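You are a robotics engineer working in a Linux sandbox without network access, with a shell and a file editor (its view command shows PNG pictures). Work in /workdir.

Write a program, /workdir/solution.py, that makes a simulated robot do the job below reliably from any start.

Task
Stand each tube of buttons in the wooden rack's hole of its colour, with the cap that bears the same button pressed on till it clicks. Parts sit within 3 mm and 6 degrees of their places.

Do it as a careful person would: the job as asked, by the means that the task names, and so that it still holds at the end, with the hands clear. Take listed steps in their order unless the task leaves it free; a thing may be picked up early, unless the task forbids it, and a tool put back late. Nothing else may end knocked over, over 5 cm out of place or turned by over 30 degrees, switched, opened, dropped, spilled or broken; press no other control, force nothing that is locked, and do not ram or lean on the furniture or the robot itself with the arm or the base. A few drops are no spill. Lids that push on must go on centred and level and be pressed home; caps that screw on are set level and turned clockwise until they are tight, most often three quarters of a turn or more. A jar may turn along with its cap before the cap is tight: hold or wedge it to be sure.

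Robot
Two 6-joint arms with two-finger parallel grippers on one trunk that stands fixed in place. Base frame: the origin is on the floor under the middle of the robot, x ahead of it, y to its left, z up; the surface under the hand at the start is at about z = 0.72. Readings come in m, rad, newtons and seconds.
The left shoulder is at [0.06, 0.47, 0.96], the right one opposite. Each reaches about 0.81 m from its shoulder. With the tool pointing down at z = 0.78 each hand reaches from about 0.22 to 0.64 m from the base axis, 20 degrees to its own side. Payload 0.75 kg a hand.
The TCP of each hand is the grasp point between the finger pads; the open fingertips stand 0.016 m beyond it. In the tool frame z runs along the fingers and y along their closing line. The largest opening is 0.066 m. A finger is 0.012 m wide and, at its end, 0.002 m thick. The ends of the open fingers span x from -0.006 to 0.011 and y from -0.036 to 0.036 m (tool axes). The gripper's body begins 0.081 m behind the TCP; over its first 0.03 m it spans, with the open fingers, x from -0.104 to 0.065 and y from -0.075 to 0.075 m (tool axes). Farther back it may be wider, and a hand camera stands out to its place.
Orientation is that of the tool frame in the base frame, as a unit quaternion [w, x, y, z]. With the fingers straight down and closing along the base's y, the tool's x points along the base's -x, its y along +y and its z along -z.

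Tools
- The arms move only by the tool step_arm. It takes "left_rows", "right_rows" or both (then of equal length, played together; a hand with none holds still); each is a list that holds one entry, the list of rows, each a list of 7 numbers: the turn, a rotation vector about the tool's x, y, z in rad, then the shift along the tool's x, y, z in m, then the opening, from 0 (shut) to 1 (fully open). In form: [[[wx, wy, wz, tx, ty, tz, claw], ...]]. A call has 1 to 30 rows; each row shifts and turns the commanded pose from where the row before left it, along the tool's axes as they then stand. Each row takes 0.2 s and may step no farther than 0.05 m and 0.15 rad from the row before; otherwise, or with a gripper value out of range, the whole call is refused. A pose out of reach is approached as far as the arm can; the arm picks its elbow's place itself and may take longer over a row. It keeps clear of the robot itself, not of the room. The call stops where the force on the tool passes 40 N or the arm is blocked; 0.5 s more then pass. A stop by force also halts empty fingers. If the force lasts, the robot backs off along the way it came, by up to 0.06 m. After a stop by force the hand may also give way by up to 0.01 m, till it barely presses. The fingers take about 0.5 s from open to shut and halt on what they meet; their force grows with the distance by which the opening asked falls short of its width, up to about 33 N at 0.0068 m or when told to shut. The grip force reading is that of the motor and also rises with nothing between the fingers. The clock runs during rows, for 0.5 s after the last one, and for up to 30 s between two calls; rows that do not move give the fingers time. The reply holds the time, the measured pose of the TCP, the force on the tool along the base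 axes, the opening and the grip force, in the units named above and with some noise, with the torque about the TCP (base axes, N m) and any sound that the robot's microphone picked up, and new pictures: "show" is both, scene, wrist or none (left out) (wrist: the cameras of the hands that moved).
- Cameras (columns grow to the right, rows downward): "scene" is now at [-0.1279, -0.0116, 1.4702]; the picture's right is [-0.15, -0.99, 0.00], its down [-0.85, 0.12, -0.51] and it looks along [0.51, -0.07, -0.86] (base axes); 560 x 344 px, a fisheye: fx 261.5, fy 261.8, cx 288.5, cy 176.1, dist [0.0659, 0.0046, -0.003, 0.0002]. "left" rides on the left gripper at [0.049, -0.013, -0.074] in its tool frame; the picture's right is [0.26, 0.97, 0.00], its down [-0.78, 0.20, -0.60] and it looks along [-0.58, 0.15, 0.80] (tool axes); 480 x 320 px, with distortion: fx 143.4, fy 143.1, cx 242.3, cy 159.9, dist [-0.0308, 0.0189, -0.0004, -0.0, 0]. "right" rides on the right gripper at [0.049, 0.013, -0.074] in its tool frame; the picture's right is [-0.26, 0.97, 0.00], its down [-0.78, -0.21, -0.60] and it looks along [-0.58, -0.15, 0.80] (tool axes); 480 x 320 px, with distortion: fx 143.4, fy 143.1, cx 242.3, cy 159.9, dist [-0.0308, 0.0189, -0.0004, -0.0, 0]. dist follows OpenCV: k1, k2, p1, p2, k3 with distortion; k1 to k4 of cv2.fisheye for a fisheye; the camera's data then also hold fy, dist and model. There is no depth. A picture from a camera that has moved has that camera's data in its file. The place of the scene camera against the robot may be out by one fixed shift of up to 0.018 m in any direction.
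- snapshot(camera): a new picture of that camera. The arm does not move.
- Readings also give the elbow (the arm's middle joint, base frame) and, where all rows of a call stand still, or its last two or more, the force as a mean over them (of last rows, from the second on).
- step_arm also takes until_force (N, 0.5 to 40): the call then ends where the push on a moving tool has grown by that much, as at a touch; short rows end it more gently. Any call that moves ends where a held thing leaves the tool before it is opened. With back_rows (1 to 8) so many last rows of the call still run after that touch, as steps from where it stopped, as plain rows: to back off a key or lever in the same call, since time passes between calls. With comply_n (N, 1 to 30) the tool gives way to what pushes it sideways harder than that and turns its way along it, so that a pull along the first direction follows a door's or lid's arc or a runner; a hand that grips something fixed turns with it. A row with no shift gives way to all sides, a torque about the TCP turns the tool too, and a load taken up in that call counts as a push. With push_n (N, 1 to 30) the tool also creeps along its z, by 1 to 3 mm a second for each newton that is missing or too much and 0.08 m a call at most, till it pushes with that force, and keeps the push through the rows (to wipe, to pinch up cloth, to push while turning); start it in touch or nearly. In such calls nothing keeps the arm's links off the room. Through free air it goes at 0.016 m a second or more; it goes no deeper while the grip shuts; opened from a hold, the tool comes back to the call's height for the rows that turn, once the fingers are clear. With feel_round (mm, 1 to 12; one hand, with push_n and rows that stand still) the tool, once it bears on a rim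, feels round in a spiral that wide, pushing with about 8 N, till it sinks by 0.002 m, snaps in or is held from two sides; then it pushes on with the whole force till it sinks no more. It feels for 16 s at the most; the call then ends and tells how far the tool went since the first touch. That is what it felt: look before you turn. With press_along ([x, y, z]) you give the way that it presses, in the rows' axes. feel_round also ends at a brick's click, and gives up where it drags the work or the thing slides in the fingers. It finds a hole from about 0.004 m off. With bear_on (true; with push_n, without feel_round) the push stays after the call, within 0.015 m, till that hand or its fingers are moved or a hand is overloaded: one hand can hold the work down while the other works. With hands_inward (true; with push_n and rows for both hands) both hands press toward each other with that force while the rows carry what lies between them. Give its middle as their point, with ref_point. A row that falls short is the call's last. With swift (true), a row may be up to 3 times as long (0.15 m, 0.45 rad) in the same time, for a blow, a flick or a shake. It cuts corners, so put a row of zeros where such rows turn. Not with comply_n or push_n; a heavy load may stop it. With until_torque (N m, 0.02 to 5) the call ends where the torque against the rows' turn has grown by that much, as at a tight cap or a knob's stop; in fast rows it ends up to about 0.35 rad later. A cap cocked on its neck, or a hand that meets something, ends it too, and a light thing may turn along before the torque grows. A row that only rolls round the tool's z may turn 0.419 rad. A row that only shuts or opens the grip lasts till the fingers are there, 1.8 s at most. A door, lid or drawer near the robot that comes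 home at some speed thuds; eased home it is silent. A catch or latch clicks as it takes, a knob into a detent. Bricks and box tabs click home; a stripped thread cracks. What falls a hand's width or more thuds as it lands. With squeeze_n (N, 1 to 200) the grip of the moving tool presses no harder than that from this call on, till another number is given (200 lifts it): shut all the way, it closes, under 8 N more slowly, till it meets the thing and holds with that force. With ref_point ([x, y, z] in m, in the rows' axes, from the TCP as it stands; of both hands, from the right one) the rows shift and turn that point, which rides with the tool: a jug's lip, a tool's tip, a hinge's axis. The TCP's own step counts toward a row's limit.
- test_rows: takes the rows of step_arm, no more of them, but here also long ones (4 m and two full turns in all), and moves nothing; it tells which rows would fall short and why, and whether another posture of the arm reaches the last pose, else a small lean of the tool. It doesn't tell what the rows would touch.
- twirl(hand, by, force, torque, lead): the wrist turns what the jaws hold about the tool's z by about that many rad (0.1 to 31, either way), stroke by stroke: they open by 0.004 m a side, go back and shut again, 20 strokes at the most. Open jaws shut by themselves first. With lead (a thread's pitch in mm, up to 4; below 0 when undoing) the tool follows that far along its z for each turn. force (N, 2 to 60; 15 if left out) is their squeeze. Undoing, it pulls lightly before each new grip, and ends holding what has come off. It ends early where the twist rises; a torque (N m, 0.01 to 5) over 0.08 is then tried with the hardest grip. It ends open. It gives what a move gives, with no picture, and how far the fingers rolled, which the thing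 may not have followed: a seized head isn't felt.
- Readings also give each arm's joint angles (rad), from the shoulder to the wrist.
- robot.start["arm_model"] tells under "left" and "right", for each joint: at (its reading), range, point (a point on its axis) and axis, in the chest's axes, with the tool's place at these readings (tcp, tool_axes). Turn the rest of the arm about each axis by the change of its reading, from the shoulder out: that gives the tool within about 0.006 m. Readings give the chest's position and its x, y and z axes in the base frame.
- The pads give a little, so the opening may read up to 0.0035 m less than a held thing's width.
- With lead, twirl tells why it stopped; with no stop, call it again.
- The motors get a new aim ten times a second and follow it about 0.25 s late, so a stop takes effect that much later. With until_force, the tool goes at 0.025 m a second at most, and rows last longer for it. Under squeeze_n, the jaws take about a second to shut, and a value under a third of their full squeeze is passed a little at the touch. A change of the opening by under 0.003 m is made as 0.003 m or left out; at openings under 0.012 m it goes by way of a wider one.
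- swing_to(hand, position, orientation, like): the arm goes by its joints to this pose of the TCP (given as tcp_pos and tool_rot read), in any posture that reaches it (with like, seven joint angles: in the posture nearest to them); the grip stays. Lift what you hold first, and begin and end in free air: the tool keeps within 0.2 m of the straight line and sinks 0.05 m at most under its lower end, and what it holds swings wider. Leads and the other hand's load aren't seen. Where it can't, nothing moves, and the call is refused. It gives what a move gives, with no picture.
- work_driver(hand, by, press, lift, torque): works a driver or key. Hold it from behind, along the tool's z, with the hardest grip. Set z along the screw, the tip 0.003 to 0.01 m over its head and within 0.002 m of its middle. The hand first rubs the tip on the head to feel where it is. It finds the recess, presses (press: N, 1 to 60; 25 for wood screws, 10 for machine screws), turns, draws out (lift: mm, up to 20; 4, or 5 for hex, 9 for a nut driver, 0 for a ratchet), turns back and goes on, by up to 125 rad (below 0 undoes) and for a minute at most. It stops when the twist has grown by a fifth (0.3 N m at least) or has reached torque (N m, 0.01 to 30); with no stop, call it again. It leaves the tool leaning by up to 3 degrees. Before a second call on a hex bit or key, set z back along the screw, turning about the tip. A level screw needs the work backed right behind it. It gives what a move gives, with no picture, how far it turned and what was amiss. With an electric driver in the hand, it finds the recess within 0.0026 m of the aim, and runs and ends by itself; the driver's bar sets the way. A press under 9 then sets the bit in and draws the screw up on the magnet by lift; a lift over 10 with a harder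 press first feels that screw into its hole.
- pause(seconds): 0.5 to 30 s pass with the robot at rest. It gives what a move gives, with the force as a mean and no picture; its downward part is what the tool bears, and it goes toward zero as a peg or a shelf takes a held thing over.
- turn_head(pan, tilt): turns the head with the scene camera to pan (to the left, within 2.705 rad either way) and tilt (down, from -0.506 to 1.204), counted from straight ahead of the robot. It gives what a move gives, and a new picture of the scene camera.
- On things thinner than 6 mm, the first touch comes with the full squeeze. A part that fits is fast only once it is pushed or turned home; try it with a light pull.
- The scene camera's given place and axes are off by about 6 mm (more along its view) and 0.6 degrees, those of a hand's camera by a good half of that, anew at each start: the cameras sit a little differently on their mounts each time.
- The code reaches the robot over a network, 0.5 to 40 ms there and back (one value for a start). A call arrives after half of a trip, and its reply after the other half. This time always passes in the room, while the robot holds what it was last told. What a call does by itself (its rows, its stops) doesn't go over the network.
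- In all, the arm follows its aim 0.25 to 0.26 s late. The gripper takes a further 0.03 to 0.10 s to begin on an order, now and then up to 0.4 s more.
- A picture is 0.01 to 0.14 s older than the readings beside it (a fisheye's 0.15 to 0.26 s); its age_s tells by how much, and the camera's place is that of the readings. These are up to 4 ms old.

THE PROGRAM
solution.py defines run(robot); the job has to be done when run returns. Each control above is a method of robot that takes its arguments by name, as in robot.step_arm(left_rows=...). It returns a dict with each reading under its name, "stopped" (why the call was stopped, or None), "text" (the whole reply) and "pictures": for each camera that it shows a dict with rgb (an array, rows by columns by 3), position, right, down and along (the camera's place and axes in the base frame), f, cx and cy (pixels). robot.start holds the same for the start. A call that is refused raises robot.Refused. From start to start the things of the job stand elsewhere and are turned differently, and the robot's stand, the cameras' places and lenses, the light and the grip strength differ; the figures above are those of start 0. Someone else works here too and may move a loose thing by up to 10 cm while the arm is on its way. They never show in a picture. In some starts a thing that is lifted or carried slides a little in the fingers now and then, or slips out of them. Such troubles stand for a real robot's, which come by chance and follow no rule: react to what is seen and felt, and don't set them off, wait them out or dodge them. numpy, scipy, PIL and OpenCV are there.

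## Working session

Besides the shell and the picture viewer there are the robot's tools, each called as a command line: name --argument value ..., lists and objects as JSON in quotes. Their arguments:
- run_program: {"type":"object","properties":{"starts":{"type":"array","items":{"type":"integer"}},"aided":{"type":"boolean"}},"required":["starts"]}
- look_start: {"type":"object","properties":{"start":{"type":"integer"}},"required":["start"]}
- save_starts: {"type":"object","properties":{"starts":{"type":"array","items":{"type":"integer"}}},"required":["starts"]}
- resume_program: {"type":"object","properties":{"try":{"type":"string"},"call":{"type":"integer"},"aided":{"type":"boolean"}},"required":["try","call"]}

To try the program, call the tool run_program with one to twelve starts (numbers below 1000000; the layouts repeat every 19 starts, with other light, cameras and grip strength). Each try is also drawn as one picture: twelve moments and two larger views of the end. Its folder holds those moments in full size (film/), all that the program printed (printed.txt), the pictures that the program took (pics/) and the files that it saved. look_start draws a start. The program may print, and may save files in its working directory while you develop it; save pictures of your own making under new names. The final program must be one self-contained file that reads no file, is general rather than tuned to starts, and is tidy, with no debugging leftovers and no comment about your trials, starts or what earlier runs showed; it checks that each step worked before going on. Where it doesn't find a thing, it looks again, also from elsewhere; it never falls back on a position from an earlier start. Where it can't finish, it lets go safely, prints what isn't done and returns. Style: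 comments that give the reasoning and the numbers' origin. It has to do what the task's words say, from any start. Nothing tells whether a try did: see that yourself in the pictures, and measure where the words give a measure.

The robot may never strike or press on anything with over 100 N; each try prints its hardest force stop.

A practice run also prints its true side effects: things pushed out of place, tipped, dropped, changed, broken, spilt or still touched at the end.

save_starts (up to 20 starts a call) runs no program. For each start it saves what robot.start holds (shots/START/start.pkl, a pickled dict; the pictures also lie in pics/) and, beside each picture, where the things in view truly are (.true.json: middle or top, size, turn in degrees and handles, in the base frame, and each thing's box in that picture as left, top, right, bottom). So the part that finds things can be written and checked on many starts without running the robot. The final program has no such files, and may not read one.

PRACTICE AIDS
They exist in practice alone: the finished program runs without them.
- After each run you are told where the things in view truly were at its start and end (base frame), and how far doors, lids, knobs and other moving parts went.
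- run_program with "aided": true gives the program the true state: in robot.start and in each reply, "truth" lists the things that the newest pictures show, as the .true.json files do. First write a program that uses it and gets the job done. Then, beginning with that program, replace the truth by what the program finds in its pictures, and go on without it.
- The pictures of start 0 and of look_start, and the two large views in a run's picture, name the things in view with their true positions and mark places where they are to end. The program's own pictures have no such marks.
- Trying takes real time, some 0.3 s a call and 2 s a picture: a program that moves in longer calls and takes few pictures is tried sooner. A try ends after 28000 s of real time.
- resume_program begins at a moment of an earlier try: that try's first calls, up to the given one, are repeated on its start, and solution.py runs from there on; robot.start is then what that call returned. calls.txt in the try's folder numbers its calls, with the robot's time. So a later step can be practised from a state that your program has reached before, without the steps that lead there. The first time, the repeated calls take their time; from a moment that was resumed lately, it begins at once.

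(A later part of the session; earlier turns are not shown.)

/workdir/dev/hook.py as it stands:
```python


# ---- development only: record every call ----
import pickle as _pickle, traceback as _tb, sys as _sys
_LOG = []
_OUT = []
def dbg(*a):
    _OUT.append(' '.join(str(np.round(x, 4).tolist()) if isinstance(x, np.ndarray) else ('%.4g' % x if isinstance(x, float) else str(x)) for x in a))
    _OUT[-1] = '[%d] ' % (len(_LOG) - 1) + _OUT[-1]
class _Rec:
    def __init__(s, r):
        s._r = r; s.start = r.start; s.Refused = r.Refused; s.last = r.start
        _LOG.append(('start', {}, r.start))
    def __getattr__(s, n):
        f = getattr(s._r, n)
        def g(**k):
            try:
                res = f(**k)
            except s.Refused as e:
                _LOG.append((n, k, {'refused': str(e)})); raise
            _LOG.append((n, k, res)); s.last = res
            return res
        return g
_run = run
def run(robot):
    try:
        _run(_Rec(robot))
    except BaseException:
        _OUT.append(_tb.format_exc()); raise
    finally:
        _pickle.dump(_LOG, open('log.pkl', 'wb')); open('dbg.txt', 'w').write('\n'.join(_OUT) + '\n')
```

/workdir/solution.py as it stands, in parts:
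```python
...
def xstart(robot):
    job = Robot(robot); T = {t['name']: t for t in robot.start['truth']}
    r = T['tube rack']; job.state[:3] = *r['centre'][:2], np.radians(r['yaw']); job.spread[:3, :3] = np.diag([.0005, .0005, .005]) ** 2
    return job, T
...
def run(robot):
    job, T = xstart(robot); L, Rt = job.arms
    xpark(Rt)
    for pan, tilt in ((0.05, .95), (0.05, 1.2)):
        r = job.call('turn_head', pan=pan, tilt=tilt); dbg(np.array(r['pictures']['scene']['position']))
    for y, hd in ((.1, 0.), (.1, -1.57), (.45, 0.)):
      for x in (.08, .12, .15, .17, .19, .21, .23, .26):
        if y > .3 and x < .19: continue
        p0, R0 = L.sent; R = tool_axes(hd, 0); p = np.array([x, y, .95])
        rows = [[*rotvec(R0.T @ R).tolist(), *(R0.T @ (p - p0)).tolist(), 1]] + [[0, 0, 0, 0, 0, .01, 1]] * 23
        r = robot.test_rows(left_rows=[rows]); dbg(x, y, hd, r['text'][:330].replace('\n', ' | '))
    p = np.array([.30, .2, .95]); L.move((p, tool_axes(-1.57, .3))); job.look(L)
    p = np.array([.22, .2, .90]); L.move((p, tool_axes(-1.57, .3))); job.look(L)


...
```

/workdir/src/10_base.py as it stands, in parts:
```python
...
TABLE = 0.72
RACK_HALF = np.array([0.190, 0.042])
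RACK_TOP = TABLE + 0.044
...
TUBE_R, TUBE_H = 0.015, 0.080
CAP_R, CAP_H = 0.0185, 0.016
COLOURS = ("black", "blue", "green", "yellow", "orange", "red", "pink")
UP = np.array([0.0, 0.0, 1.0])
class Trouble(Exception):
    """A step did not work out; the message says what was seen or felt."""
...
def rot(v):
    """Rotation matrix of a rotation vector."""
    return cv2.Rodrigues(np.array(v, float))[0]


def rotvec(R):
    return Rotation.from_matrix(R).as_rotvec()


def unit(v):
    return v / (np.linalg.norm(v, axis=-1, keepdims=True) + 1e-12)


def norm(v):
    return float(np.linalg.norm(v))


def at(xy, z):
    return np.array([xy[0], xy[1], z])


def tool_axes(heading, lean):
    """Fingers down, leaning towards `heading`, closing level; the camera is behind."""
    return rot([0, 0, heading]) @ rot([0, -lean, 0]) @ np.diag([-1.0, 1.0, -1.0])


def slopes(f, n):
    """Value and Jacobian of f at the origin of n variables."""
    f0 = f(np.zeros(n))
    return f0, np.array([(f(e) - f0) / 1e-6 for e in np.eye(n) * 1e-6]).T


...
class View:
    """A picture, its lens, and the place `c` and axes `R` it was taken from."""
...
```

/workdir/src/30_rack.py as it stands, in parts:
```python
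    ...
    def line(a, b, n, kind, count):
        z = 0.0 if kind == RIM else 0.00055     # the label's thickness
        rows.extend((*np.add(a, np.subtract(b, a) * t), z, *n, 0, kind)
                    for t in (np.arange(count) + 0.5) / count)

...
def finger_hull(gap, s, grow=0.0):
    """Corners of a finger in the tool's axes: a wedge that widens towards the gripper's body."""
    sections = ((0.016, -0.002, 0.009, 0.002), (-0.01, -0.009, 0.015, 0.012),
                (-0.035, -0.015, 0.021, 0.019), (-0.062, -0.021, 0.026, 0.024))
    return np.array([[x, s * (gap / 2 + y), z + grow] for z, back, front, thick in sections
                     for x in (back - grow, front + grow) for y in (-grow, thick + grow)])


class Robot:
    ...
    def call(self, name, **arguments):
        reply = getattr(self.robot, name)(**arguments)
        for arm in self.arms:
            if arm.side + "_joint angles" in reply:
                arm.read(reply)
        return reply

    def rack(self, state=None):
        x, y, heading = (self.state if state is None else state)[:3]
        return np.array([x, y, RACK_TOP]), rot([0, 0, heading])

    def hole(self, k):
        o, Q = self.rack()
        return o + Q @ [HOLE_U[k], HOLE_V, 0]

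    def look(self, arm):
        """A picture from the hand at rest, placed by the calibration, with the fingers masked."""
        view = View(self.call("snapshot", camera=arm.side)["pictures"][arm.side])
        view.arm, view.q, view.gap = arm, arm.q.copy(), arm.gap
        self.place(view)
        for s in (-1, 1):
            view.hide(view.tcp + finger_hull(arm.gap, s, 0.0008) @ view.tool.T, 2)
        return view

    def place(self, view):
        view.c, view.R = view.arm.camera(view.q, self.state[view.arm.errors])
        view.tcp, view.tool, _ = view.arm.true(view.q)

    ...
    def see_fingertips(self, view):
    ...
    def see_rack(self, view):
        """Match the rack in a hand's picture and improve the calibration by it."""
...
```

View /workdir/view/a.png

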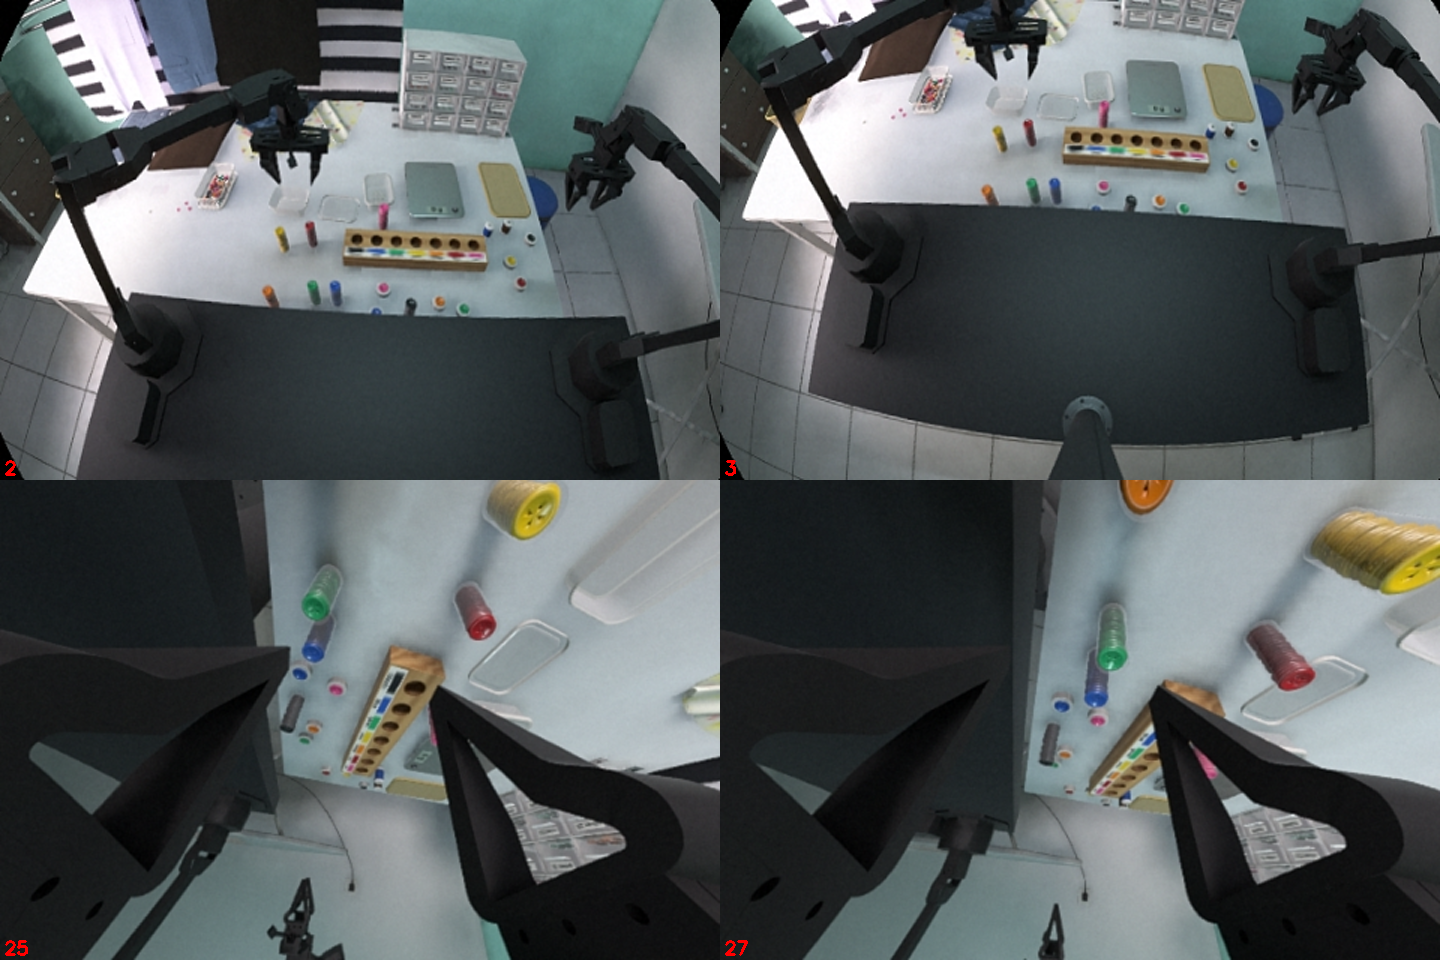

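```bash
cd /workdir; cat > src/20_arm.py <<'E'


# ---------------------------------------------------------------------- an arm
JOINTS = [0, 1, 3, 4, 5, 6]     # the third of the seven readings is not a joint
OPEN = 0.066
WRIST = 0.2                     # from the wrist's centre to the TCP
STIFFNESS = np.array([100, 135, 220, 55, 55, 55])   # N m/rad: motor torque over its lag


class Stopped(Trouble):
    """The robot ended a move early."""


class Arm:
    """Kinematics of one arm, and moves to true poses that allow for the joints' friction."""

    def __init__(self, job, side):
        start = job.robot.start
        model, chest = start["arm_model"][side], np.array(start["chest position"])
        self.job, self.side = job, side
        self.zero = np.array(model["at"])[JOINTS]
        self.range = np.array(model["range"])[JOINTS]
        self.points = np.array(model["point"])[JOINTS] + chest
        self.axes = unit(np.array(model["axis"])[JOINTS])
        self.tcp = np.array(model["tcp"]) + chest
        self.tool = Rotation.from_matrix(np.array(model["tool_axes"]).T).as_matrix()
        self.shoulder = self.points[1]
        self.sign = np.sign(self.shoulder[1])
        self.links = norm(self.points[2] - self.shoulder), norm(self.points[4] - self.points[2])
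        self.shape, rates = slopes(lambda e: self.angles(*self.chain(self.zero + e)[:2]), 6)
        self.sense = np.sign(np.diag(rates))
        view = View(start["pictures"][side])
        self.eye = self.tool.T @ (view.c - self.tcp), self.tool.T @ view.R
        # Its errors in the job's calibration: 6 joint zeros, the foot's shift and turn,
        # the camera's shift and turn on its mount.
        first = 3 if side == "left" else 21
        self.errors = slice(first, first + 18)
        self.q = self.zero.copy()
        self.aim = self.zero.copy()         # the joint angles last commanded
        self.sent = self.tcp, self.tool     # the same as a pose, which the rows go on from
        self.gap = self.opening = OPEN
        self.force = np.zeros(3)
        self.way = np.zeros(6)              # the way each joint last turned
        # How far the aim must lead each joint to turn it down or up (rad), learnt as it moves.
        self.lead = np.array([[-3, 3], [-32, 11], [-6, 7], [-4, 4], [-8, 1], [-5, 5]]) * 1e-3

    def chain(self, q):
        """TCP, tool axes and Jacobian of the flawless arm."""
        R, t, axes, points = np.eye(3), np.zeros(3), [], []
        for axis, point, turn in zip(self.axes, self.points, q - self.zero):
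            axes.append(R @ axis)
            points.append(R @ point + t)
            R = R @ rot(axis * turn)
            t = points[-1] - R @ point
        p = R @ self.tcp + t
        return p, R @ self.tool, np.vstack([np.cross(axes, p - np.array(points)).T, np.transpose(axes)])

    def angles(self, p, R):
        """Swing, rise, elbow, roll, bend and twist of the flawless arm; NaN out of reach."""
        z, (upper, fore) = R[..., 2], self.links
        w = p - WRIST * z - self.shoulder
        d = np.linalg.norm(w, axis=-1)
        with np.errstate(invalid="ignore"):
            elbow = np.arccos((d * d - upper ** 2 - fore ** 2) / (2 * upper * fore))
        swing = np.arctan2(w[..., 1], w[..., 0])
        rise = np.arcsin(w[..., 2] / d) + np.arctan2(fore * np.sin(elbow), upper + fore * np.cos(elbow))
        level = np.stack([np.cos(swing), np.sin(swing), 0 * swing], -1)
        forearm = np.cos(rise - elbow)[..., None] * level + np.sin(rise - elbow)[..., None] * UP
        hinge, wrist = np.cross(UP, level), np.cross(forearm, z)
        roll = np.arctan2((np.cross(hinge, wrist) * forearm).sum(-1), (hinge * wrist).sum(-1))
        twist = np.arctan2((wrist * R[..., 0]).sum(-1), (wrist * R[..., 1]).sum(-1))
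        return np.stack([swing, rise, elbow, roll, np.arccos((forearm * z).sum(-1)), twist], -1)

    def true(self, q, e=None):
        e = self.job.state[self.errors] if e is None else e
        p, R, J = self.chain(q + e[:6])
        Q = rot(e[9:12])
        return self.shoulder + Q @ (p - self.shoulder) + e[6:9], Q @ R, J

    def pose(self):
        return self.true(self.q)[:2]

    def where(self, point):
        p, R = self.pose()
        return p + R @ point

    def camera(self, q, e):
        p, R, _ = self.true(q, e)
        return p + R @ (self.eye[0] + e[12:15]), R @ rot(e[15:18]) @ self.eye[1]

    def solve(self, p, R):
        """Joint readings that truly give these poses; NaN for those out of reach."""
        e = self.job.state[self.errors]
        Q = rot(e[9:12])
        angles = self.angles(self.shoulder + (p - self.shoulder - e[6:9]) @ Q, Q.T @ R)
        q = (self.zero + self.sense * (angles - self.shape) - e[:6] + np.pi) % (2 * np.pi) - np.pi
        inside = (q > self.range[:, 0] + 0.05) & (q < self.range[:, 1] - 0.05)
        return np.where(inside.all(-1, keepdims=True), q, np.nan)

    def reach(self, p, R):
        q = self.solve(p, R)
        if np.isnan(q).any():
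            raise Trouble(f"the {self.side} arm cannot reach {np.round(p, 3)}")
        return q

    def read(self, reply):
        """Take in the readings; the TCP's are finer than the joints', so it corrects them."""
        q = np.array(reply[self.side + "_joint angles"])[JOINTS]
        p, _, J = self.chain(q)
        self.q = q + np.linalg.pinv(J[:3]) @ (reply[self.side + "_tcp_pos"] - p)
        self.gap = reply[self.side + "_finger_gap"]
        self.force = np.array(reply[self.side + "_ft_force"])

    def bearing(self, p):
        return np.arctan2(p[1] - self.shoulder[1], p[0] - self.shoulder[0])

    def load(self, q):
        """Factors on the leads: the shoulder's friction grows with the weight's lever."""
        p, R, _ = self.chain(q)
        factors = np.ones((6, 2))
        factors[1, 0] = (norm((p - 0.7 * WRIST * R[:, 2] - self.shoulder)[:2]) / 0.56) ** 1.3
        return factors

    def led(self, q, way):
        """The aim at which the joints, turning the given ways, come to rest at q."""
        lead = self.lead * self.load(q)
        return q + lead.mean(1) + way * (lead[:, 1] - lead[:, 0]) / 2

    def send(self, aims):
        """Command these joint angles, one to a row, split where a row would be too long."""
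        rows, claw = [], float(self.opening / OPEN)
        for aim in aims:
            (p0, R0), (p1, R1) = self.sent, self.chain(aim)[:2]
            turn = rotvec(R0.T @ R1)
            n = int(max(norm(p1 - p0) / 0.048, norm(turn) / 0.145)) + 1
            rows += [[*(turn / n).tolist(), *((R0 @ rot(turn * k / n)).T @ (p1 - p0) / n).tolist(), claw]
                     for k in range(n)]
            self.sent, self.aim = (p1, R1), aim
        for k in range(0, len(rows), 30):
            reply = self.job.call("step_arm", **{self.side + "_rows": [rows[k:k + 30]]})
            if reply["stopped"]:
                self.aim, self.sent = self.q.copy(), self.chain(self.q)[:2]
                raise Stopped(reply["stopped"])

    def follow(self, path, learn=True):
        """Drag the joints along a path: each aim leads its joint in the way that it turns."""
        aims, start, was = [], self.q, self.q.copy()
        self.way = np.zeros(6)
        for q in path:
            turning = np.abs(q - was) > 0.0012      # less than this the joints do not resolve
            self.way[turning] = np.sign(q - was)[turning]
            was[turning] = q[turning]
            aims.append(self.led(was, self.way))
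        self.send(aims)
        if learn:
            steady = (path[-1] - [start, *path][max(len(path) - 3, 0)]) * self.way > 0.004
            for j in np.nonzero(steady & (np.abs(self.q - start) > 0.008))[0]:
                k = int(self.way[j] > 0)
                seen = (self.aim - self.q)[j] / self.load(self.q)[j, k]
                self.lead[j, k] += 0.15 * np.clip(seen - self.lead[j, k], -0.008, 0.008)

    def move(self, p, R, step=0.02, learn=True):
        """Go straight to a pose at `step` metres a row, easing in so as not to overshoot."""
        p0, R0 = self.pose()
        turn = rotvec(R @ R0.T)
        n = int(max(norm(p - p0) / step, norm(turn) / (4 * step))) + 1
        parts = np.r_[1:n, [n - 0.4, n - 0.1] if step > 0.008 else [], n] / n
        self.follow([self.reach(p0 + k * (p - p0), rot(k * turn) @ R0) for k in parts], learn)

    def swing(self, p, R):
        """Go to a pose by the joints, so that the wrist never straightens, at an even height."""
        q0, q1, z0 = self.q, self.reach(p, R), self.pose()[0][2]
        n = int((np.abs(q1 - q0) / [0.06, 0.06, 0.09, 0.11, 0.11, 0.11]).max()) + 3
        path = []
        for k in 0.5 - 0.5 * np.cos(np.arange(1, n + 1) / n * np.pi):
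            q = q0 + k * (q1 - q0)
            here, axes, _ = self.true(q)
            even = self.solve(at(here, z0 + k * (p[2] - z0)), axes)
            path.append(q if np.isnan(even).any() else even)
        self.follow(path)

    def settle(self, target, R, point, across=0.001, upright=0.003):
        """Correct till `point` (in the tool's axes) is at the target, within the tolerances."""
        for _ in range(5):
            here, axes, J = self.true(self.q)
            miss = np.r_[target - here - axes @ point, rotvec(R @ axes.T)]
            if norm(miss[:2]) < across and abs(miss[2]) < upright and norm(miss[3:]) < 0.025:
                return
            # The big joints stick at steps of about 2 mrad. Those that are within a step stay
            # put, and the wrist makes up for them at the cost of a fraction of a degree.
            J[:3] += np.cross(J[3:].T, axes @ point).T
            weight = np.array([1, 1, across / upright, 0.03, 0.03, 0.03])
            use = np.abs(np.linalg.solve(J, miss)) > [0.0016, 0.003, 0.003, 0, 0, 0.008]
            turn = np.zeros(6)
            turn[use] = np.linalg.lstsq(J[:, use] * weight[:, None], miss * weight, rcond=None)[0]
            way = np.sign(turn) * (np.abs(turn) > 0.001)
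            # A joint that fell short is already at the end of its dead band: push on from there.
            aim = np.where(way == self.way, self.aim + 0.7 * turn, self.led(self.q + turn, way))
            self.way = np.where(way == 0, self.way, way)
            self.send([np.where(way == 0, self.aim, aim)])

    def press(self, xy, R, point, forces):
        """Bear straight down on `point` with each of the forces in turn, keeping it at xy.

        An aim that merely lay deeper would also push outwards, as the joints differ in
        stiffness; so each joint is given the lag that makes its share of a plumb force."""
        fix = np.zeros(6)
        for count, force in enumerate(forces):
            z = self.where(point)[2] - 0.0005
            q = self.reach(at(xy, z) - R @ point, R)
            if count:
                fix = np.clip(fix + 0.6 * (q - self.q), -0.015, 0.015)
            J = self.true(q)[2]
            rising = J[2] + np.cross(J[3:].T, R @ point)[:, 2]
            way = np.clip(np.linalg.solve(J, [0, 0, -1.0, 0, 0, 0]) / 0.5, -1, 1)
            self.send([self.led(q, way) + fix - force * rising / STIFFNESS])
            yield force

    def relax(self):
        """Stop pressing, without moving."""
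        self.way = np.zeros(6)
        self.send([self.led(self.q, self.way)])

    def grip(self, opening):
        self.opening = min(opening, OPEN)
        self.send([self.aim] * 2)
E
cat > src/50_plan.py <<'E'


# -------------------------------------------------------------------- planning
LEANS = np.arange(-4, 9) * 0.1          # of the fingers from the plumb; alike at pick and place
TURNS = np.arange(-11, 12) * np.pi / 12     # of the lean's heading from the arm's own
POSES = np.array([[tool_axes(turn, lean) for turn in TURNS] for lean in LEANS])
DECK_FRONT, DECK_TOP = 0.178, 0.833     # the robot's own deck, as test_rows keeps the hand off it
CLEAR = 0.840                           # above the capped tubes in the rack
PLAY = 0.014                            # how much wider than a thing the fingers come at it


def hand_points(gap):
    """Points a centimetre apart on the fingers, the camera and the gripper's body (tool axes)."""
    def block(*spans):
        axes = [np.linspace(a, b, int((b - a) / 0.011) + 2) if a < b else [a] for a, b in spans]
        return np.stack(np.meshgrid(*axes), -1).reshape(-1, 3)

    parts = [block((-0.104, 0.065), (-0.075, 0.075), (-0.081, -0.081)),
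             block((0.065, 0.065), (-0.075, 0.075), (-0.12, -0.092)),
             block((0.035, 0.067), (-0.03, 0.03), (-0.068, -0.068))]
    for s in (-1, 1):
        V = finger_hull(gap, s).reshape(4, 4, 3)
        V = np.concatenate([V, (V[:, 1:2] + V[:, 3:]) / 2], 1)
        parts += [V[:-1] + t * np.diff(V, axis=0) for t in (0, 0.25, 0.5, 0.75)]
    return np.vstack([part.reshape(-1, 3) for part in parts])


def hold_point(kind, lean):
    """Where on the pads' middle line a thing is held, and how high above its foot that is.

    A tube is held near its top, so that the hand stays above the others. A cap is held at
    half its height, with the lowest corner of the fingertips 2 mm above the table."""
    if kind == "tube":
        return np.array([0.003, 0, 0.002]), TUBE_H - 0.015
    return np.array([0.0035, 0, 0.016 - (0.006 - 0.0054 * abs(np.sin(lean))) / np.cos(lean)]), CAP_H / 2


def grasp_foot(kind, lean):
    """The foot of an upright thing in the axes of the tool that holds it at this lean."""
    point, height = hold_point(kind, lean)
    return point - height * tool_axes(0, lean).T @ UP


def clearance(X, posts, rack):
    """Least distance of each set of points X from the upright posts (x, y, radius, top),
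    from the rack and from the deck. All stand on the table, so the way down is as free."""
    def solid(side, above):
        return np.where((side > 0) & (above > 0), np.hypot(side, above), np.maximum(side, above)).min(-1)

    side = np.abs((X - rack[0]) @ rack[1])[..., :2] - RACK_HALF
    least = np.minimum(solid(side.max(-1), X[..., 2] - RACK_TOP),
                       solid(X[..., 0] - DECK_FRONT, X[..., 2] - DECK_TOP))
    for x, y, radius, top in posts:
        least = np.minimum(least, solid(np.hypot(X[..., 0] - x, X[..., 1] - y) - radius, X[..., 2] - top))
    return least


def strain(q):
    """Cost of postures. With the elbow nearly straight, friction reads as a force near the
    40 N stop; with the wrist nearly straight, its two rolling joints spin."""
    cost = (6 * np.maximum(1.15 - q[..., 2], 0) ** 2 + 15 * np.maximum(0.6 - q[..., 4], 0) ** 2
            + 0.05 * (q[..., 3] ** 2 + q[..., 5] ** 2) + 10 * np.maximum(q[..., 2] - 2.6, 0))
    return np.where((q[..., 2] > 0.55) & (q[..., 4] > 0.28), cost, np.inf)


def pose_costs(arm, kind, feet, gap, posts, rack, leans=LEANS):
    """For each lean, the cost and the tool axes of the best way to have a thing's foot
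    at the first of `feet`, and to bring it to the others on the way."""
    rows = [np.abs(LEANS - lean).argmin() for lean in leans]
    R = rot([0, 0, arm.bearing(feet[0])]) @ POSES[rows]
    offset = -np.einsum("ltij,lj->lti", R, np.array([grasp_foot(kind, lean) for lean in leans]))
    cost = np.max([strain(arm.solve(foot + offset, R)) for foot in feet], 0)
    cost += 0.1 * TURNS ** 2 + (np.asarray(leans)[:, None] - 0.3) ** 2
    ok = np.isfinite(cost)
    near = [post for post in posts if norm(post[:2] - feet[0][:2]) < 0.17]
    X = (feet[0] + offset[ok])[:, None] + hand_points(gap) @ R[ok].transpose(0, 2, 1)
    room = clearance(X.astype(np.float32), near, rack)
    cost[ok] += np.where(room > 0.002, 4 * np.maximum(1 - room / 0.014, 0) ** 2, np.inf)
    best = cost.argmin(1)
    return cost.min(1), R[np.arange(len(rows)), best]
E
cat > src/60_job.py <<'E'


# --------------------------------------------------------------------- the job
HOLE_DEPTH = 0.030
MOUTH = RACK_TOP - HOLE_DEPTH + TUBE_H      # the top of a tube in the rack
CAP_DEPTH = 0.010                           # how far a cap goes over its tube
# Where else to try if a part will not go in: along and across the fingers' lean. The pads
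# centre it across, so the error along is the likelier one.
SEARCH = np.array([[0, 0], [0, 0], [2, 0], [-2, 0], [0, 2], [0, -2], [4, 0], [-4, 0], [0, 0]]) * 1e-3


class Thing:
    """A tube or a cap, and what is known of it."""

    def __init__(self, colour, kind):
        self.colour, self.kind, self.name = colour, kind, f"{colour} {kind}"
        self.radius, self.height = (TUBE_R, TUBE_H) if kind == "tube" else (CAP_R, CAP_H)
        self.xy = None          # on the table; None if not known
        self.done = False
        self.tries = 0


class Job(Sight):
    def posts(self, but=None):
        """Everything that stands on the table or in the rack: x, y, radius, top."""
        posts = list(self.clutter)
        for thing in self.things:
            if thing.done:
                posts.append([*self.home(thing)[:2], thing.radius + 0.001,
                              MOUTH + (thing.kind == "cap") * 0.009])
            elif thing.xy is not None:
                posts.append([*thing.xy, thing.radius, TABLE + thing.height + 0.003 * (thing.kind == "cap")])
            else:
                continue
            if thing is but or (but and thing.done and thing.colour == but.colour):
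                posts.pop()
        return np.array(posts).reshape(-1, 4)

    def home(self, thing):
        """Where its foot belongs."""
        return at(self.hole(self.order.index(thing.colour)),
                  RACK_TOP - HOLE_DEPTH if thing.kind == "tube" else MOUTH - CAP_DEPTH)

    def costs(self, arm, thing, foot, leans=LEANS):
        """Costs of the leans at which an arm can take it from this place or leave it there."""
        play = PLAY if foot[2] < TABLE + 0.005 else PLAY / 2
        return pose_costs(arm, thing.kind, [foot, at(foot, CLEAR)], 2 * thing.radius + play,
                          self.posts(thing), self.rack(), leans)

    def spots(self, thing):
        """Free places in front of the rack, to hand a thing over to the other arm."""
        o, Q = self.rack()
        grid = np.array([o + Q @ [u, v, 0] for u in np.arange(-0.26, 0.27, 0.02)
                         for v in np.arange(-0.18, -0.085, 0.015)])
        posts = self.posts(thing)
        room = np.min(np.linalg.norm(grid[:, None, :2] - posts[:, :2], axis=2) - posts[:, 2], 1, initial=1)
        merit = np.minimum(room, 0.06) - 0.1 * np.abs(grid[:, 1]) - np.maximum(0.27 - grid[:, 0], 0)
        chosen = []
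        for k in np.argsort(-merit):
            if room[k] > 0.035 and grid[k, 0] > DECK_FRONT + 0.045 and len(chosen) < 8 \
                    and all(norm(grid[k, :2] - spot[:2]) > 0.04 for spot in chosen):
                chosen.append(at(grid[k], TABLE))
        return chosen

    def plan(self, thing, relay):
        """Cost, arm, lean and goal of the best next carry: home, or to a spot on the way."""
        take = [self.costs(arm, thing, at(thing.xy, TABLE))[0] for arm in self.arms]
        leave = [self.costs(arm, thing, self.home(thing))[0] for arm in self.arms]
        plans = [(np.add(take, leave), None)]
        for spot in self.spots(thing) if relay else []:
            there = [self.costs(arm, thing, spot)[0] for arm in self.arms]
            plans.append((np.add(take, there) + np.add(there, leave).min() + 1.5, spot))
        cost, spot = min(plans, key=lambda plan: plan[0].min())
        k, lean = np.unravel_index(cost.argmin(), cost.shape)
        return cost.min(), self.arms[k], LEANS[lean], spot

    def stance(self, arm, thing, foot, lean):
        cost, R = self.costs(arm, thing, foot, [lean])
        if not np.isfinite(cost[0]):
            raise Trouble(f"no room for the {arm.side} hand with the {thing.name}")
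        return R[0]

    def rise(self, arm, z):
        p, R = arm.pose()
        if p[2] < z - 0.004:
            arm.move(at(p, z), R)

    def park(self, arm):
        """Out of the other arm's way and the head's sight, high above the table's end."""
        p = np.array([0.33, 0.42 * arm.sign, 1.02])
        if norm(arm.pose()[0] - p) > 0.04:
            self.rise(arm, CLEAR + 0.03)
            arm.swing(p, tool_axes(arm.bearing(p), 0))

    def go(self, arm, p, R):
        """Over everything to a pose above the table."""
        self.park(self.arms[arm is self.arms[0]])
        self.rise(arm, min(p[2], CLEAR + 0.03))
        arm.swing(p, R)

    def pick(self, arm, thing, lean):
        """Take a thing off the table; gives its foot in the tool's axes."""
        foot, R = grasp_foot(thing.kind, lean), self.stance(arm, thing, at(thing.xy, TABLE), lean)
        arm.opening = OPEN
        self.go(arm, at(thing.xy - (R @ foot)[:2], CLEAR + 0.04), R)
        self.find_again(arm, thing, 0.012)
        R = self.stance(arm, thing, at(thing.xy, TABLE), lean)
        arm.opening = 2 * thing.radius + PLAY
        for above, near in ((0.04 if thing.kind == "tube" else 0.03, 0.003), (0, 0.0013)):
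            target = at(thing.xy, TABLE + above)
            arm.move(target - R @ foot, R, step=0.02 if above else 0.007)
            arm.settle(target, R, foot, near, 0.0015 + above / 8)
            self.find_again(arm, thing, 0.006 if above else 0.004)
        p, axes = arm.pose()
        held = axes.T @ (at(thing.xy, TABLE) - p) * [1, 0, 1]
        arm.grip(0)
        self.check_grip(arm, thing)
        held = self.measure_held(arm, thing, held)
        arm.move(at(p, CLEAR) - (R @ held)[2] * UP, R, step=0.015)
        self.check_grip(arm, thing)
        return self.measure_held(arm, thing, held)

    def check_grip(self, arm, thing):
        """The pads give by up to 3.5 mm, so the gap reads that much less than the thing."""
        if not -0.0045 < arm.gap - 2 * thing.radius < 0.002:
            raise Trouble(f"the {thing.name} is not in the fingers (gap {arm.gap:.4f} m)")

    def carry(self, arm, thing, held, lean, goal):
        R = self.stance(arm, thing, goal, lean)
        thing.xy = None
        self.go(arm, at(goal, CLEAR) - R @ held, R)
        self.check_grip(arm, thing)
        return R

    def release(self, arm, thing, play):
        arm.relax()
        arm.grip(2 * thing.radius + play)
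        p, R = arm.pose()
        arm.move(p + 0.035 * UP, R, step=0.009)
        arm.opening = OPEN

    def set_down(self, arm, thing, held, lean, spot):
        R = self.carry(arm, thing, held, lean, spot)
        arm.move(spot + 0.012 * UP - R @ held, R)
        held = self.measure_held(arm, thing, held)
        arm.move(spot - 0.002 * UP - R @ held, R, step=0.004, learn=False)
        thing.xy = arm.where(held)[:2]
        self.release(arm, thing, PLAY)
        self.rise(arm, CLEAR + 0.03)

    def enter(self, arm, thing, held, R, rim):
        """Find the way into the hole or onto the tube, whose edge is at the height `rim`."""
        arm.move(at(self.home(thing), rim + 0.018) - R @ held, R)
        for along, across in SEARCH:
            held = self.measure_held(arm, thing, held)
            target = at(self.home(thing), rim + 0.004) + along * np.cross(R[:, 1], UP) + across * R[:, 1]
            arm.move(target - R @ held, R, step=0.005)
            arm.settle(target, R, held)
            dbg('hover', (arm.where(held) - target) * 1e3)
            arm.move(at(target, rim - 0.005) - R @ held, R, step=0.004, learn=False)
            dbg('touch', (arm.where(held) - target) * 1e3)
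            for f in arm.press(target, R, held, (2, 3, 4, 5)):
                dbg('feel', f, (arm.where(held) - target) * 1e3, arm.force)
                if arm.where(held)[2] < rim - 0.006:
                    return held
            arm.move(at(target, rim + 0.012) - R @ held, R, step=0.006)
            self.check_grip(arm, thing)
        raise Trouble(f"the {thing.name} does not go in")

    def seat_tube(self, arm, tube, held, lean):
        R = self.carry(arm, tube, held, lean, self.home(tube))
        held = self.enter(arm, tube, held, R, RACK_TOP)
        home = self.home(tube)
        arm.move(at((home + arm.where(held)) / 2, home[2]) - R @ held, R, step=0.005, learn=False)
        dbg('down', (arm.where(held) - home) * 1e3, arm.force)
        if arm.where(held)[2] > home[2] + 0.004:
            for f in arm.press(home, R, held, (2, 4, 6, 8)):
                dbg('jam', f, (arm.where(held) - home) * 1e3, arm.force)
                if arm.where(held)[2] < home[2] + 0.004:
                    break
        self.release(arm, tube, PLAY / 2)
        tube.done = True
        self.check_home(arm, tube)

    def seat_cap(self, arm, cap, held, lean):
        R = self.carry(arm, cap, held, lean, self.home(cap))
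        self.heard = ""
        held = self.enter(arm, cap, held, R, MOUTH)
        home = self.home(cap)
        for f in arm.press(home, R, held, range(5, 36, 3)):
            dbg('press', f, (arm.where(held) - home) * 1e3, arm.force, self.heard)
            if "snap" in self.heard or arm.where(held)[2] < home[2] - 0.006:
                break
        self.release(arm, cap, PLAY / 2)
        cap.done = True
        self.check_home(arm, cap)

    def next_step(self):
        """The cheapest carry that is open; tubes first, as they are in the caps' way."""
        seated = {thing.colour for thing in self.things if thing.done}
        for kind in ("tube", "cap"):
            things = [thing for thing in self.things if thing.kind == kind and not thing.done
                      and thing.xy is not None and thing.tries < 6 and (kind == "tube" or thing.colour in seated)]
            plans = [(self.plan(thing, False), thing) for thing in things]
            if plans and min(plan[0] for plan, _ in plans) > 2.5:
                plans = [(self.plan(thing, True), thing) for thing in things]
            plans = [plan for plan in plans if np.isfinite(plan[0][0])]
            if plans:
                return min(plans, key=lambda plan: plan[0][0] + 0.5 * (plan[0][1] is not self.busy) - plan[1].handed)
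        return None

    def work(self):
        self.survey()
        self.busy = None
        for thing in self.things:
            thing.handed = 0
        while True:
            step = self.next_step()
            if step is None:
                return
            (cost, arm, lean, spot), thing = step
            dbg('PLAN', thing.name, arm.side, cost, lean, spot, thing.xy)
            self.busy = arm
            thing.tries += 1
            try:
                held = self.pick(arm, thing, lean)
                if spot is not None:
                    self.set_down(arm, thing, held, lean, spot)
                    thing.handed = 2
                elif thing.kind == "tube":
                    self.seat_tube(arm, thing, held, lean)
                else:
                    self.seat_cap(arm, thing, held, lean)
            except Trouble as trouble:
                dbg('TROUBLE', thing.name, str(trouble))
                self.recover(arm, thing)


def run(robot):
    job = Job(robot)
    job.work()
    for arm in job.arms:
        job.park(arm)
    print("not done:", [thing.name for thing in job.things if not thing.done])
E
cat > dev/sight_truth.py <<'E'


class Sight(Robot):
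    def __init__(self, robot):
        super().__init__(robot)
        self.things = [Thing(c, k) for k in ("tube", "cap") for c in COLOURS]
        self.order, self.clutter, self.T, self.spools = list(COLOURS), [], {}, {}
    def call(self, name, **a):
        r = super().call(name, **a)
        self.now = {t['name']: t for t in r.get('truth', [])} if r.get('pictures') else {}
        self.T.update(self.now)
        for t in r.get('truth', []):
            if 'spool' in t['name']: self.spools[tuple(np.round(t['centre'][:2], 2))] = [*t['centre'][:2], .015, .765]
        self.clutter = list(self.spools.values())
        return r
    def tr(self, thing):
        t = self.now.get(thing.name.replace(' ', ' button '))
        return (np.array(t['centre']), t.get('tilt')) if t else (None, None)
    def sync(self, but=None):
        for th in self.things:
            c, tilt = self.tr(th)
            if c is None or th.done or th is but: continue
            ok = abs(c[2] - TABLE - th.height / 2) < .003 and (tilt or 0) < 10
            if th.xy is None or norm(th.xy - c[:2]) > .004: dbg('SEEN', th.name, c, tilt, 'was', th.xy) if self.ready else None
            th.xy = c[:2] if ok else None
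    def survey(self):
        self.ready = False
        for arm in self.arms: self.park(arm)
        self.call('turn_head', pan=0.05, tilt=.9); self.sync()
        r = self.T['tube rack']; self.state[:3] = *r['centre'][:2], np.radians(r['yaw']); self.spread[:3, :3] = np.diag([.0005, .0005, .005]) ** 2
        o, Q = self.rack()
        for arm in self.arms[::-1]:
            views = [(at(o + Q @ [-arm.sign * u, v, 0], z), lean, turn) for u, v, z, lean, turn in
                     [(.10, -.03, .96, .35, 0), (.04, -.01, .89, .6, 0), (.15, -.03, .89, .1, .7), (.12, -.01, .90, .3, -.5)]]
            views += [(np.array([x, y * arm.sign, .96]), .25, 0) for x, y in ((.3, .02), (.3, .28), (.47, .40))]
            for k, (p, lean, turn) in enumerate(views):
                for _ in range(60):
                    R = tool_axes(arm.bearing(p) + turn, lean); q = arm.solve(p, R)
                    if not q[2] > .8: p[:2] -= .005 * unit(p[:2] - arm.shoulder[:2])
                    elif q[4] < .4: lean -= .03
                    else: break
                self.go(arm, p, R); v = self.look(arm); self.sync()
                f = self.see_fingertips(v) if k < 2 else None
                self.place(v); ok = self.see_rack(v)
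                dbg('calib', arm.side, f, ok, getattr(v, 'match', None), np.round(getattr(v, 'fix', np.zeros(6)) * 1e3))
        self.ready = True
    def find_again(self, arm, thing, within):
        was = thing.xy; v = self.look(arm); self.see_rack(v); self.sync()
        if thing.xy is None or norm(thing.xy - was) > within: raise Trouble('moved')
    def measure_held(self, arm, thing, held):
        v = self.look(arm); self.sync(thing); ok = self.see_rack(v); c, tilt = self.tr(thing)
        if c is not None: dbg('held', np.round((c - arm.where(held) - thing.height / 2 * UP) * 1e3, 1), tilt, arm.gap, ok)
        return held
    def check_home(self, arm, thing):
        v = self.look(arm); c, tilt = self.tr(thing); self.sync()
        dbg('HOME', thing.name, None if c is None else np.round((c - self.home(thing) - thing.height / 2 * UP) * 1e3, 1), tilt)
    def recover(self, arm, thing):
        self.look(arm); dbg('at trouble', *self.tr(thing), arm.pose()[0], arm.gap)
        arm.grip(min(OPEN, max(arm.gap + .008, arm.opening))); self.rise(arm, CLEAR + .04); arm.opening = OPEN
        self.look(arm); self.sync()
        for a in self.arms: self.park(a)
        self.call('snapshot', camera='scene'); self.sync(); dbg('after', *self.tr(thing))
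E
python3 - <<'E'
import re
s=open('/workdir/src/30_rack.py').read()
s=s.replace('''                arm.read(reply)
        return reply''','''                arm.read(reply)
        self.heard += "".join(line for line in reply.get("text", "").splitlines() if line.startswith("heard"))
        return reply''')
open('/workdir/src/30_rack.py','w').write(s)
s=open('/workdir/dev/hook.py').read()
s=s.replace("str(np.round(x, 4).tolist())","str(np.round(x, 4 if np.abs(x).max() < 1.3 and x.size and np.abs(x).max() < 1.1 else 1).tolist())")
open('/workdir/dev/hook.py','w').write(s)
E
cat > dev/mkt.sh <<'E'
#!/bin/sh
cd /workdir; cat src/10_base.py src/20_arm.py src/30_rack.py dev/sight_truth.py src/50_plan.py src/60_job.py dev/hook.py > solution.py; python3 -m py_compile solution.py
E
chmod +x dev/mkt.sh; dev/mkt.sh
cat > dev/p1.py <<'E'
import sys,pickle,json,glob,time; sys.path.insert(0,'.')
import solution as S, numpy as np
class R: pass
for i in map(int,sys.argv[1:]):
    r=R(); r.start=pickle.load(open(f'shots/{i}/start.pkl','rb')); job=S.Job(r); T={}
    for f in glob.glob(f'shots/{i}/pics/*.true.json'):
        d=json.load(open(f)); d=d if isinstance(d,list) else d.get('things',d)
        for t in d: T[t['name']]=t
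    if i==0:
        for arm in job.arms:
            job.state[arm.errors]=np.random.randn(18)*.01
            q=np.array([.3,.4,1.3,.7,.8,-1.]); print(arm.sense,arm.solve(*arm.true(q)[:2])-q); job.state[:]=0
    t=T['tube rack']; job.state[:3]=*t['centre'][:2],np.radians(t['yaw'])
    for th in job.things:
        t=T.get(th.name.replace(' ',' button ')); th.xy=np.array(t['centre'][:2]) if t else np.array([.225,.001]); th.handed=0
    job.busy=None; out=[]; t0=time.time()
    while True:
        s=job.next_step()
        if s is None: break
        (c,arm,lean,spot),th=s; job.busy=arm; th.tries+=1
        out.append('%s%s%s%.1f/%.1f%s'%(th.colour[:3],th.kind[0].upper(),arm.side[0],lean,c,'' if spot is None else '>'))
        if spot is None: th.done=True
        else: th.xy=spot[:2]; th.handed=2
    print(i,'%.0fs'%(time.time()-t0),len(out),' '.join(out),'LEFT',[t.name for t in job.things if not t.done])
E
python3 dev/p1.py $(seq 0 18)
```

```text
[-1. -1.  1. -1.  1. -1.] [-0.00039535 -0.0004137   0.00124564  0.00179212 -0.00053973 -0.0013766 ]
[ 1. -1.  1.  1.  1.  1.] [-0.00068588 -0.00027308  0.00127154  0.00205869 -0.00049615 -0.00174221]
0 5s 16 blaTl0.5/0.2 greTl0.5/0.5 bluTl0.4/1.1 pinTr0.6/0.7 oraTl0.8/1.7 yelTl0.8/3.3 redTr0.8/3.0 pinCr0.4/0.2 oraCr0.6/0.9 redCr0.6/0.9 greCl0.5/0.5 yelCl0.5/2.4 blaCr0.2/1.6> blaCl0.3/0.0 bluCr0.0/2.1> bluCl0.4/0.4 LEFT []
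1 7s 18 blaTl0.3/0.0 greTl0.5/0.4 bluTl0.3/0.5 redTr0.4/0.1 oraTl0.8/2.0 pinTl0.1/1.6> pinTr0.3/0.0 yelTl0.6/3.3 pinCr0.1/0.1 redCr0.2/0.2 yelCr0.5/0.5 oraCr0.4/0.8 bluCr0.1/1.6> bluCl0.3/0.1 blaCr0.0/1.7> blaCl0.3/0.0 greCr0.2/2.2> greCl0.5/0.6 LEFT []
2 5s 15 yelTl0.4/0.0 bluTl0.3/0.0 blaTl0.1/0.1 greTl0.2/0.2 redTl0.7/1.2 oraTl0.5/1.3 pinTl0.1/1.6> pinTr0.2/0.0 oraCr0.3/0.2 pinCr0.0/0.2 blaCl0.2/0.0 bluCl0.5/0.6 redCr0.3/0.6 yelCr0.5/0.6 greCr0.6/1.4 LEFT []
3 9s 19 blaTl0.6/0.5 greTr0.7/0.8 oraTl0.4/1.7> oraTr0.4/0.1 pinTl0.5/2.0> pinTr0.4/0.0 redTl0.5/2.3> redTr0.4/0.3 bluTl0.8/3.1 yelTl0.2/3.6> yelTr0.5/2.1 pinCr0.1/0.1 redCr0.2/0.3 yelCr0.5/0.5 oraCr0.5/0.6 bluCl0.7/1.3 greCr0.6/2.5 blaCr0.0/2.2> blaCl0.6/0.4 LEFT []
4 9s 19 blaTl0.3/0.0 greTl0.5/0.3 bluTl0.4/0.6 oraTr0.4/0.2 redTl0.2/1.5> redTr0.3/0.0 pinTl0.2/1.6> pinTr0.3/0.0 yelTl0.1/3.4> yelTr0.5/1.6 redCr0.2/0.2 pinCr0.0/0.3 yelCr0.5/0.4 oraCr0.4/0.4 greCr0.6/2.5 bluCr0.1/1.7> bluCl0.3/0.1 blaCr0.0/1.7> blaCl0.3/0.0 LEFT []
5 7s 18 blaTl0.3/0.1 yelTl0.6/0.7 bluTl0.4/0.8 redTr0.5/0.3 greTl0.6/2.3 pinTl0.2/1.6> pinTr0.4/0.0 oraTl0.2/4.3> oraTr0.8/2.7 pinCr0.3/0.2 bluCl0.3/0.1 yelCl0.6/0.6 redCr0.5/0.6 oraCr0.5/1.6 blaCr0.0/1.8> blaCl0.4/0.0 greCr0.2/2.1> greCl0.4/0.6 LEFT []
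6 8s 16 oraTl0.1/0.1 blaTl0.1/0.1 yelTl0.1/0.1 pinTl0.4/0.3 bluTl0.0/0.3 greTl0.0/0.3 redTl0.3/0.4 bluCl0.4/0.2 pinCr0.3/0.1 redCr0.3/0.5 oraCr0.6/0.8 yelCl0.4/0.9 greCr0.2/1.8> greCl0.2/0.1 blaCr0.1/1.8> blaCl0.2/0.1 LEFT []
7 9s 19 bluTl0.4/0.2 blaTl0.5/0.2 oraTr0.4/0.2 greTr0.7/0.8 pinTl0.2/1.5> pinTr0.3/0.0 redTl0.1/1.7> redTr0.3/0.1 yelTl0.2/3.2> yelTr0.5/1.6 redCr0.2/0.2 pinCr0.0/0.3 oraCr0.4/0.4 greCr0.6/1.0 yelCr0.7/1.9 blaCr0.2/1.5> blaCl0.3/0.0 bluCr0.0/2.0> bluCl0.3/0.3 LEFT []
8 7s 17 bluTl0.3/0.0 blaTl0.4/0.1 pinTr0.5/0.1 yelTl0.6/0.7 greTl0.4/1.2 redTl0.8/2.3 oraTl0.8/4.0 pinCr0.4/0.3 yelCl0.6/0.9 oraCr0.7/1.4 redCr0.5/1.7 greCr0.3/1.7> greCl0.4/0.2 blaCr0.1/1.7> blaCl0.3/0.1 bluCr0.0/1.9> bluCl0.4/0.2 LEFT []
9 6s 15 oraTl0.3/0.0 blaTl0.2/0.0 greTl0.1/0.1 yelTl0.0/0.2 bluTl0.0/0.4 redTl0.4/0.6 pinTl0.5/1.4 bluCl0.2/0.0 yelCl-0.1/0.6 pinCl0.5/0.6 blaCl0.6/1.0 redCr0.5/0.8 oraCr0.6/1.4 greCr0.3/1.6> greCl0.2/0.1 LEFT []
10 10s 17 bluTr0.4/0.2 pinTr0.5/0.4 blaTl0.4/0.4 greTl0.5/0.7 yelTl0.1/1.6> yelTr0.3/0.0 redTl0.2/1.7> redTr0.2/0.1 oraTl0.0/1.9> oraTr0.3/0.1 pinCr0.2/0.0 yelCr0.0/0.3 redCr-0.1/0.4 blaCr0.5/0.5 bluCr0.5/0.6 greCr0.5/0.8 oraCr0.0/0.4 LEFT []
11 6s 13 redTl0.2/0.1 yelTl0.1/0.1 bluTl0.0/0.2 blaTl0.0/0.3 greTl0.0/0.2 oraTl0.0/0.3 pinTl0.5/0.8 redCl0.2/0.0 yelCl0.4/0.3 bluCl-0.1/0.6 blaCl0.4/0.8 pinCr0.4/0.5 oraCr0.6/0.9 LEFT ['green cap']
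12 4s 16 redTr0.3/0.0 pinTr0.6/0.7 oraTr0.5/0.7 bluTl0.5/0.3 blaTl0.6/0.4 yelTl0.8/1.8 greTl0.2/2.5> greTr0.5/1.0 pinCr0.2/0.1 oraCr0.1/0.2 redCr0.0/0.4 yelCr0.3/0.4 bluCr0.6/0.6 greCr0.4/0.8 blaCr-0.1/2.0> blaCl0.3/0.0 LEFT []
13 4s 17 blaTl0.2/0.0 greTl0.5/0.2 bluTl0.4/0.5 pinTr0.6/0.5 yelTr0.6/0.6 oraTl0.2/1.6> oraTr0.5/0.1 redTl0.1/1.9> redTr0.4/0.3 pinCr0.1/0.3 redCr0.3/0.4 blaCl0.5/0.3 bluCl0.5/0.5 yelCr0.6/0.8 oraCr0.4/0.9 greCr0.2/2.0> greCl0.4/0.4 LEFT []
14 6s 18 blaTl0.2/0.1 bluTl0.3/0.4 yelTl0.5/0.5 redTr0.7/1.0 greTr0.2/2.6> greTl0.5/1.1 pinTl0.1/2.4> pinTr0.7/0.8 oraTl0.8/3.7 blaCl0.3/0.0 bluCl0.4/0.1 pinCr0.5/0.6 oraCr0.7/2.3 yelCr0.1/1.9> yelCl0.5/0.3 greCr0.2/1.9> greCl0.5/0.4 redCr0.6/2.9 LEFT []
15 5s 17 blaTl0.3/0.0 bluTl0.3/0.6 oraTr0.4/0.1 yelTl0.7/1.0 greTl0.5/1.6 pinTl0.2/1.5> pinTr0.3/0.0 redTl0.0/1.8> redTr0.3/0.1 redCr0.2/0.1 pinCr0.1/0.1 yelCr0.5/0.2 oraCr0.4/0.7 bluCr0.7/1.7 greCr0.5/2.0 blaCr0.0/1.8> blaCl0.3/0.0 LEFT []
16 4s 14 blaTl0.2/0.0 greTl0.4/0.1 bluTl0.1/0.1 oraTl0.4/0.2 yelTl0.3/0.4 pinTl0.7/1.7 redTl0.5/1.8 bluCl0.2/0.0 blaCl0.5/0.4 oraCr0.3/0.2 redCr0.2/0.4 pinCr0.0/0.5 yelCr0.5/0.8 greCr0.7/1.9 LEFT []
17 9s 18 blaTl0.2/0.0 bluTl0.4/0.5 yelTl0.6/0.6 redTr0.6/0.4 pinTl0.2/1.7> pinTr0.5/0.2 oraTl0.8/4.4 greTl0.7/6.1 yelCl0.5/0.5 pinCr0.4/0.0 oraCr0.6/0.6 redCr0.4/0.8 blaCr0.1/1.6> blaCl0.3/0.0 greCr0.2/1.6> greCl0.4/0.1 bluCr0.1/1.8> bluCl0.4/0.1 LEFT []
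18 8s 17 redTr0.3/0.0 greTl0.2/0.1 bluTl0.1/0.1 blaTl0.0/0.2 oraTl0.5/0.5 yelTl0.3/0.5 pinTl0.2/1.6> pinTr0.3/0.0 pinCr0.1/0.2 redCr0.2/0.3 oraCr0.4/0.4 bluCl0.2/0.0 yelCl0.3/0.3 blaCr0.1/1.6> blaCl0.3/0.0 greCr0.0/1.9> greCl0.3/0.1 LEFT []
```

```bash
cd /workdir; python3 - <<'E'
s=open('src/20_arm.py').read()
s=s.replace("WRIST = 0.2                     # from the wrist's centre to the TCP\n","")
s=s.replace("        self.links = norm(self.points[2] - self.shoulder), norm(self.points[4] - self.points[2])\n","        self.links = np.linalg.norm(np.diff([*self.points[[1, 2, 4]], self.tcp], axis=0), axis=1)\n")
s=s.replace("z, (upper, fore) = R[..., 2], self.links\n        w = p - WRIST * z","z, (upper, fore, hand) = R[..., 2], self.links\n        w = p - hand * z")
s=s.replace("0.7 * WRIST * R","0.7 * self.links[2] * R")
open('src/20_arm.py','w').write(s)
E
dev/mkt.sh; python3 dev/p1.py 0
```

```text
[-1. -1.  1. -1.  1. -1.] [-2.25428072e-04 -1.90517748e-05  3.82258923e-04  1.76497509e-03
 -1.52161323e-04 -1.29796746e-03]
[ 1. -1.  1.  1.  1.  1.] [-0.00040123  0.00036703 -0.00011187  0.00200793  0.00012345 -0.00162557]
0 5s 16 blaTl0.5/0.2 greTl0.5/0.5 bluTl0.4/1.1 pinTr0.6/0.7 oraTl0.8/1.7 yelTl0.8/3.3 redTr0.8/3.0 pinCr0.4/0.2 oraCr0.6/0.9 redCr0.6/0.9 greCl0.5/0.5 yelCl0.5/2.4 blaCr0.2/1.6> blaCl0.3/0.0 bluCr0.0/2.1> bluCl0.4/0.4 LEFT []
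```

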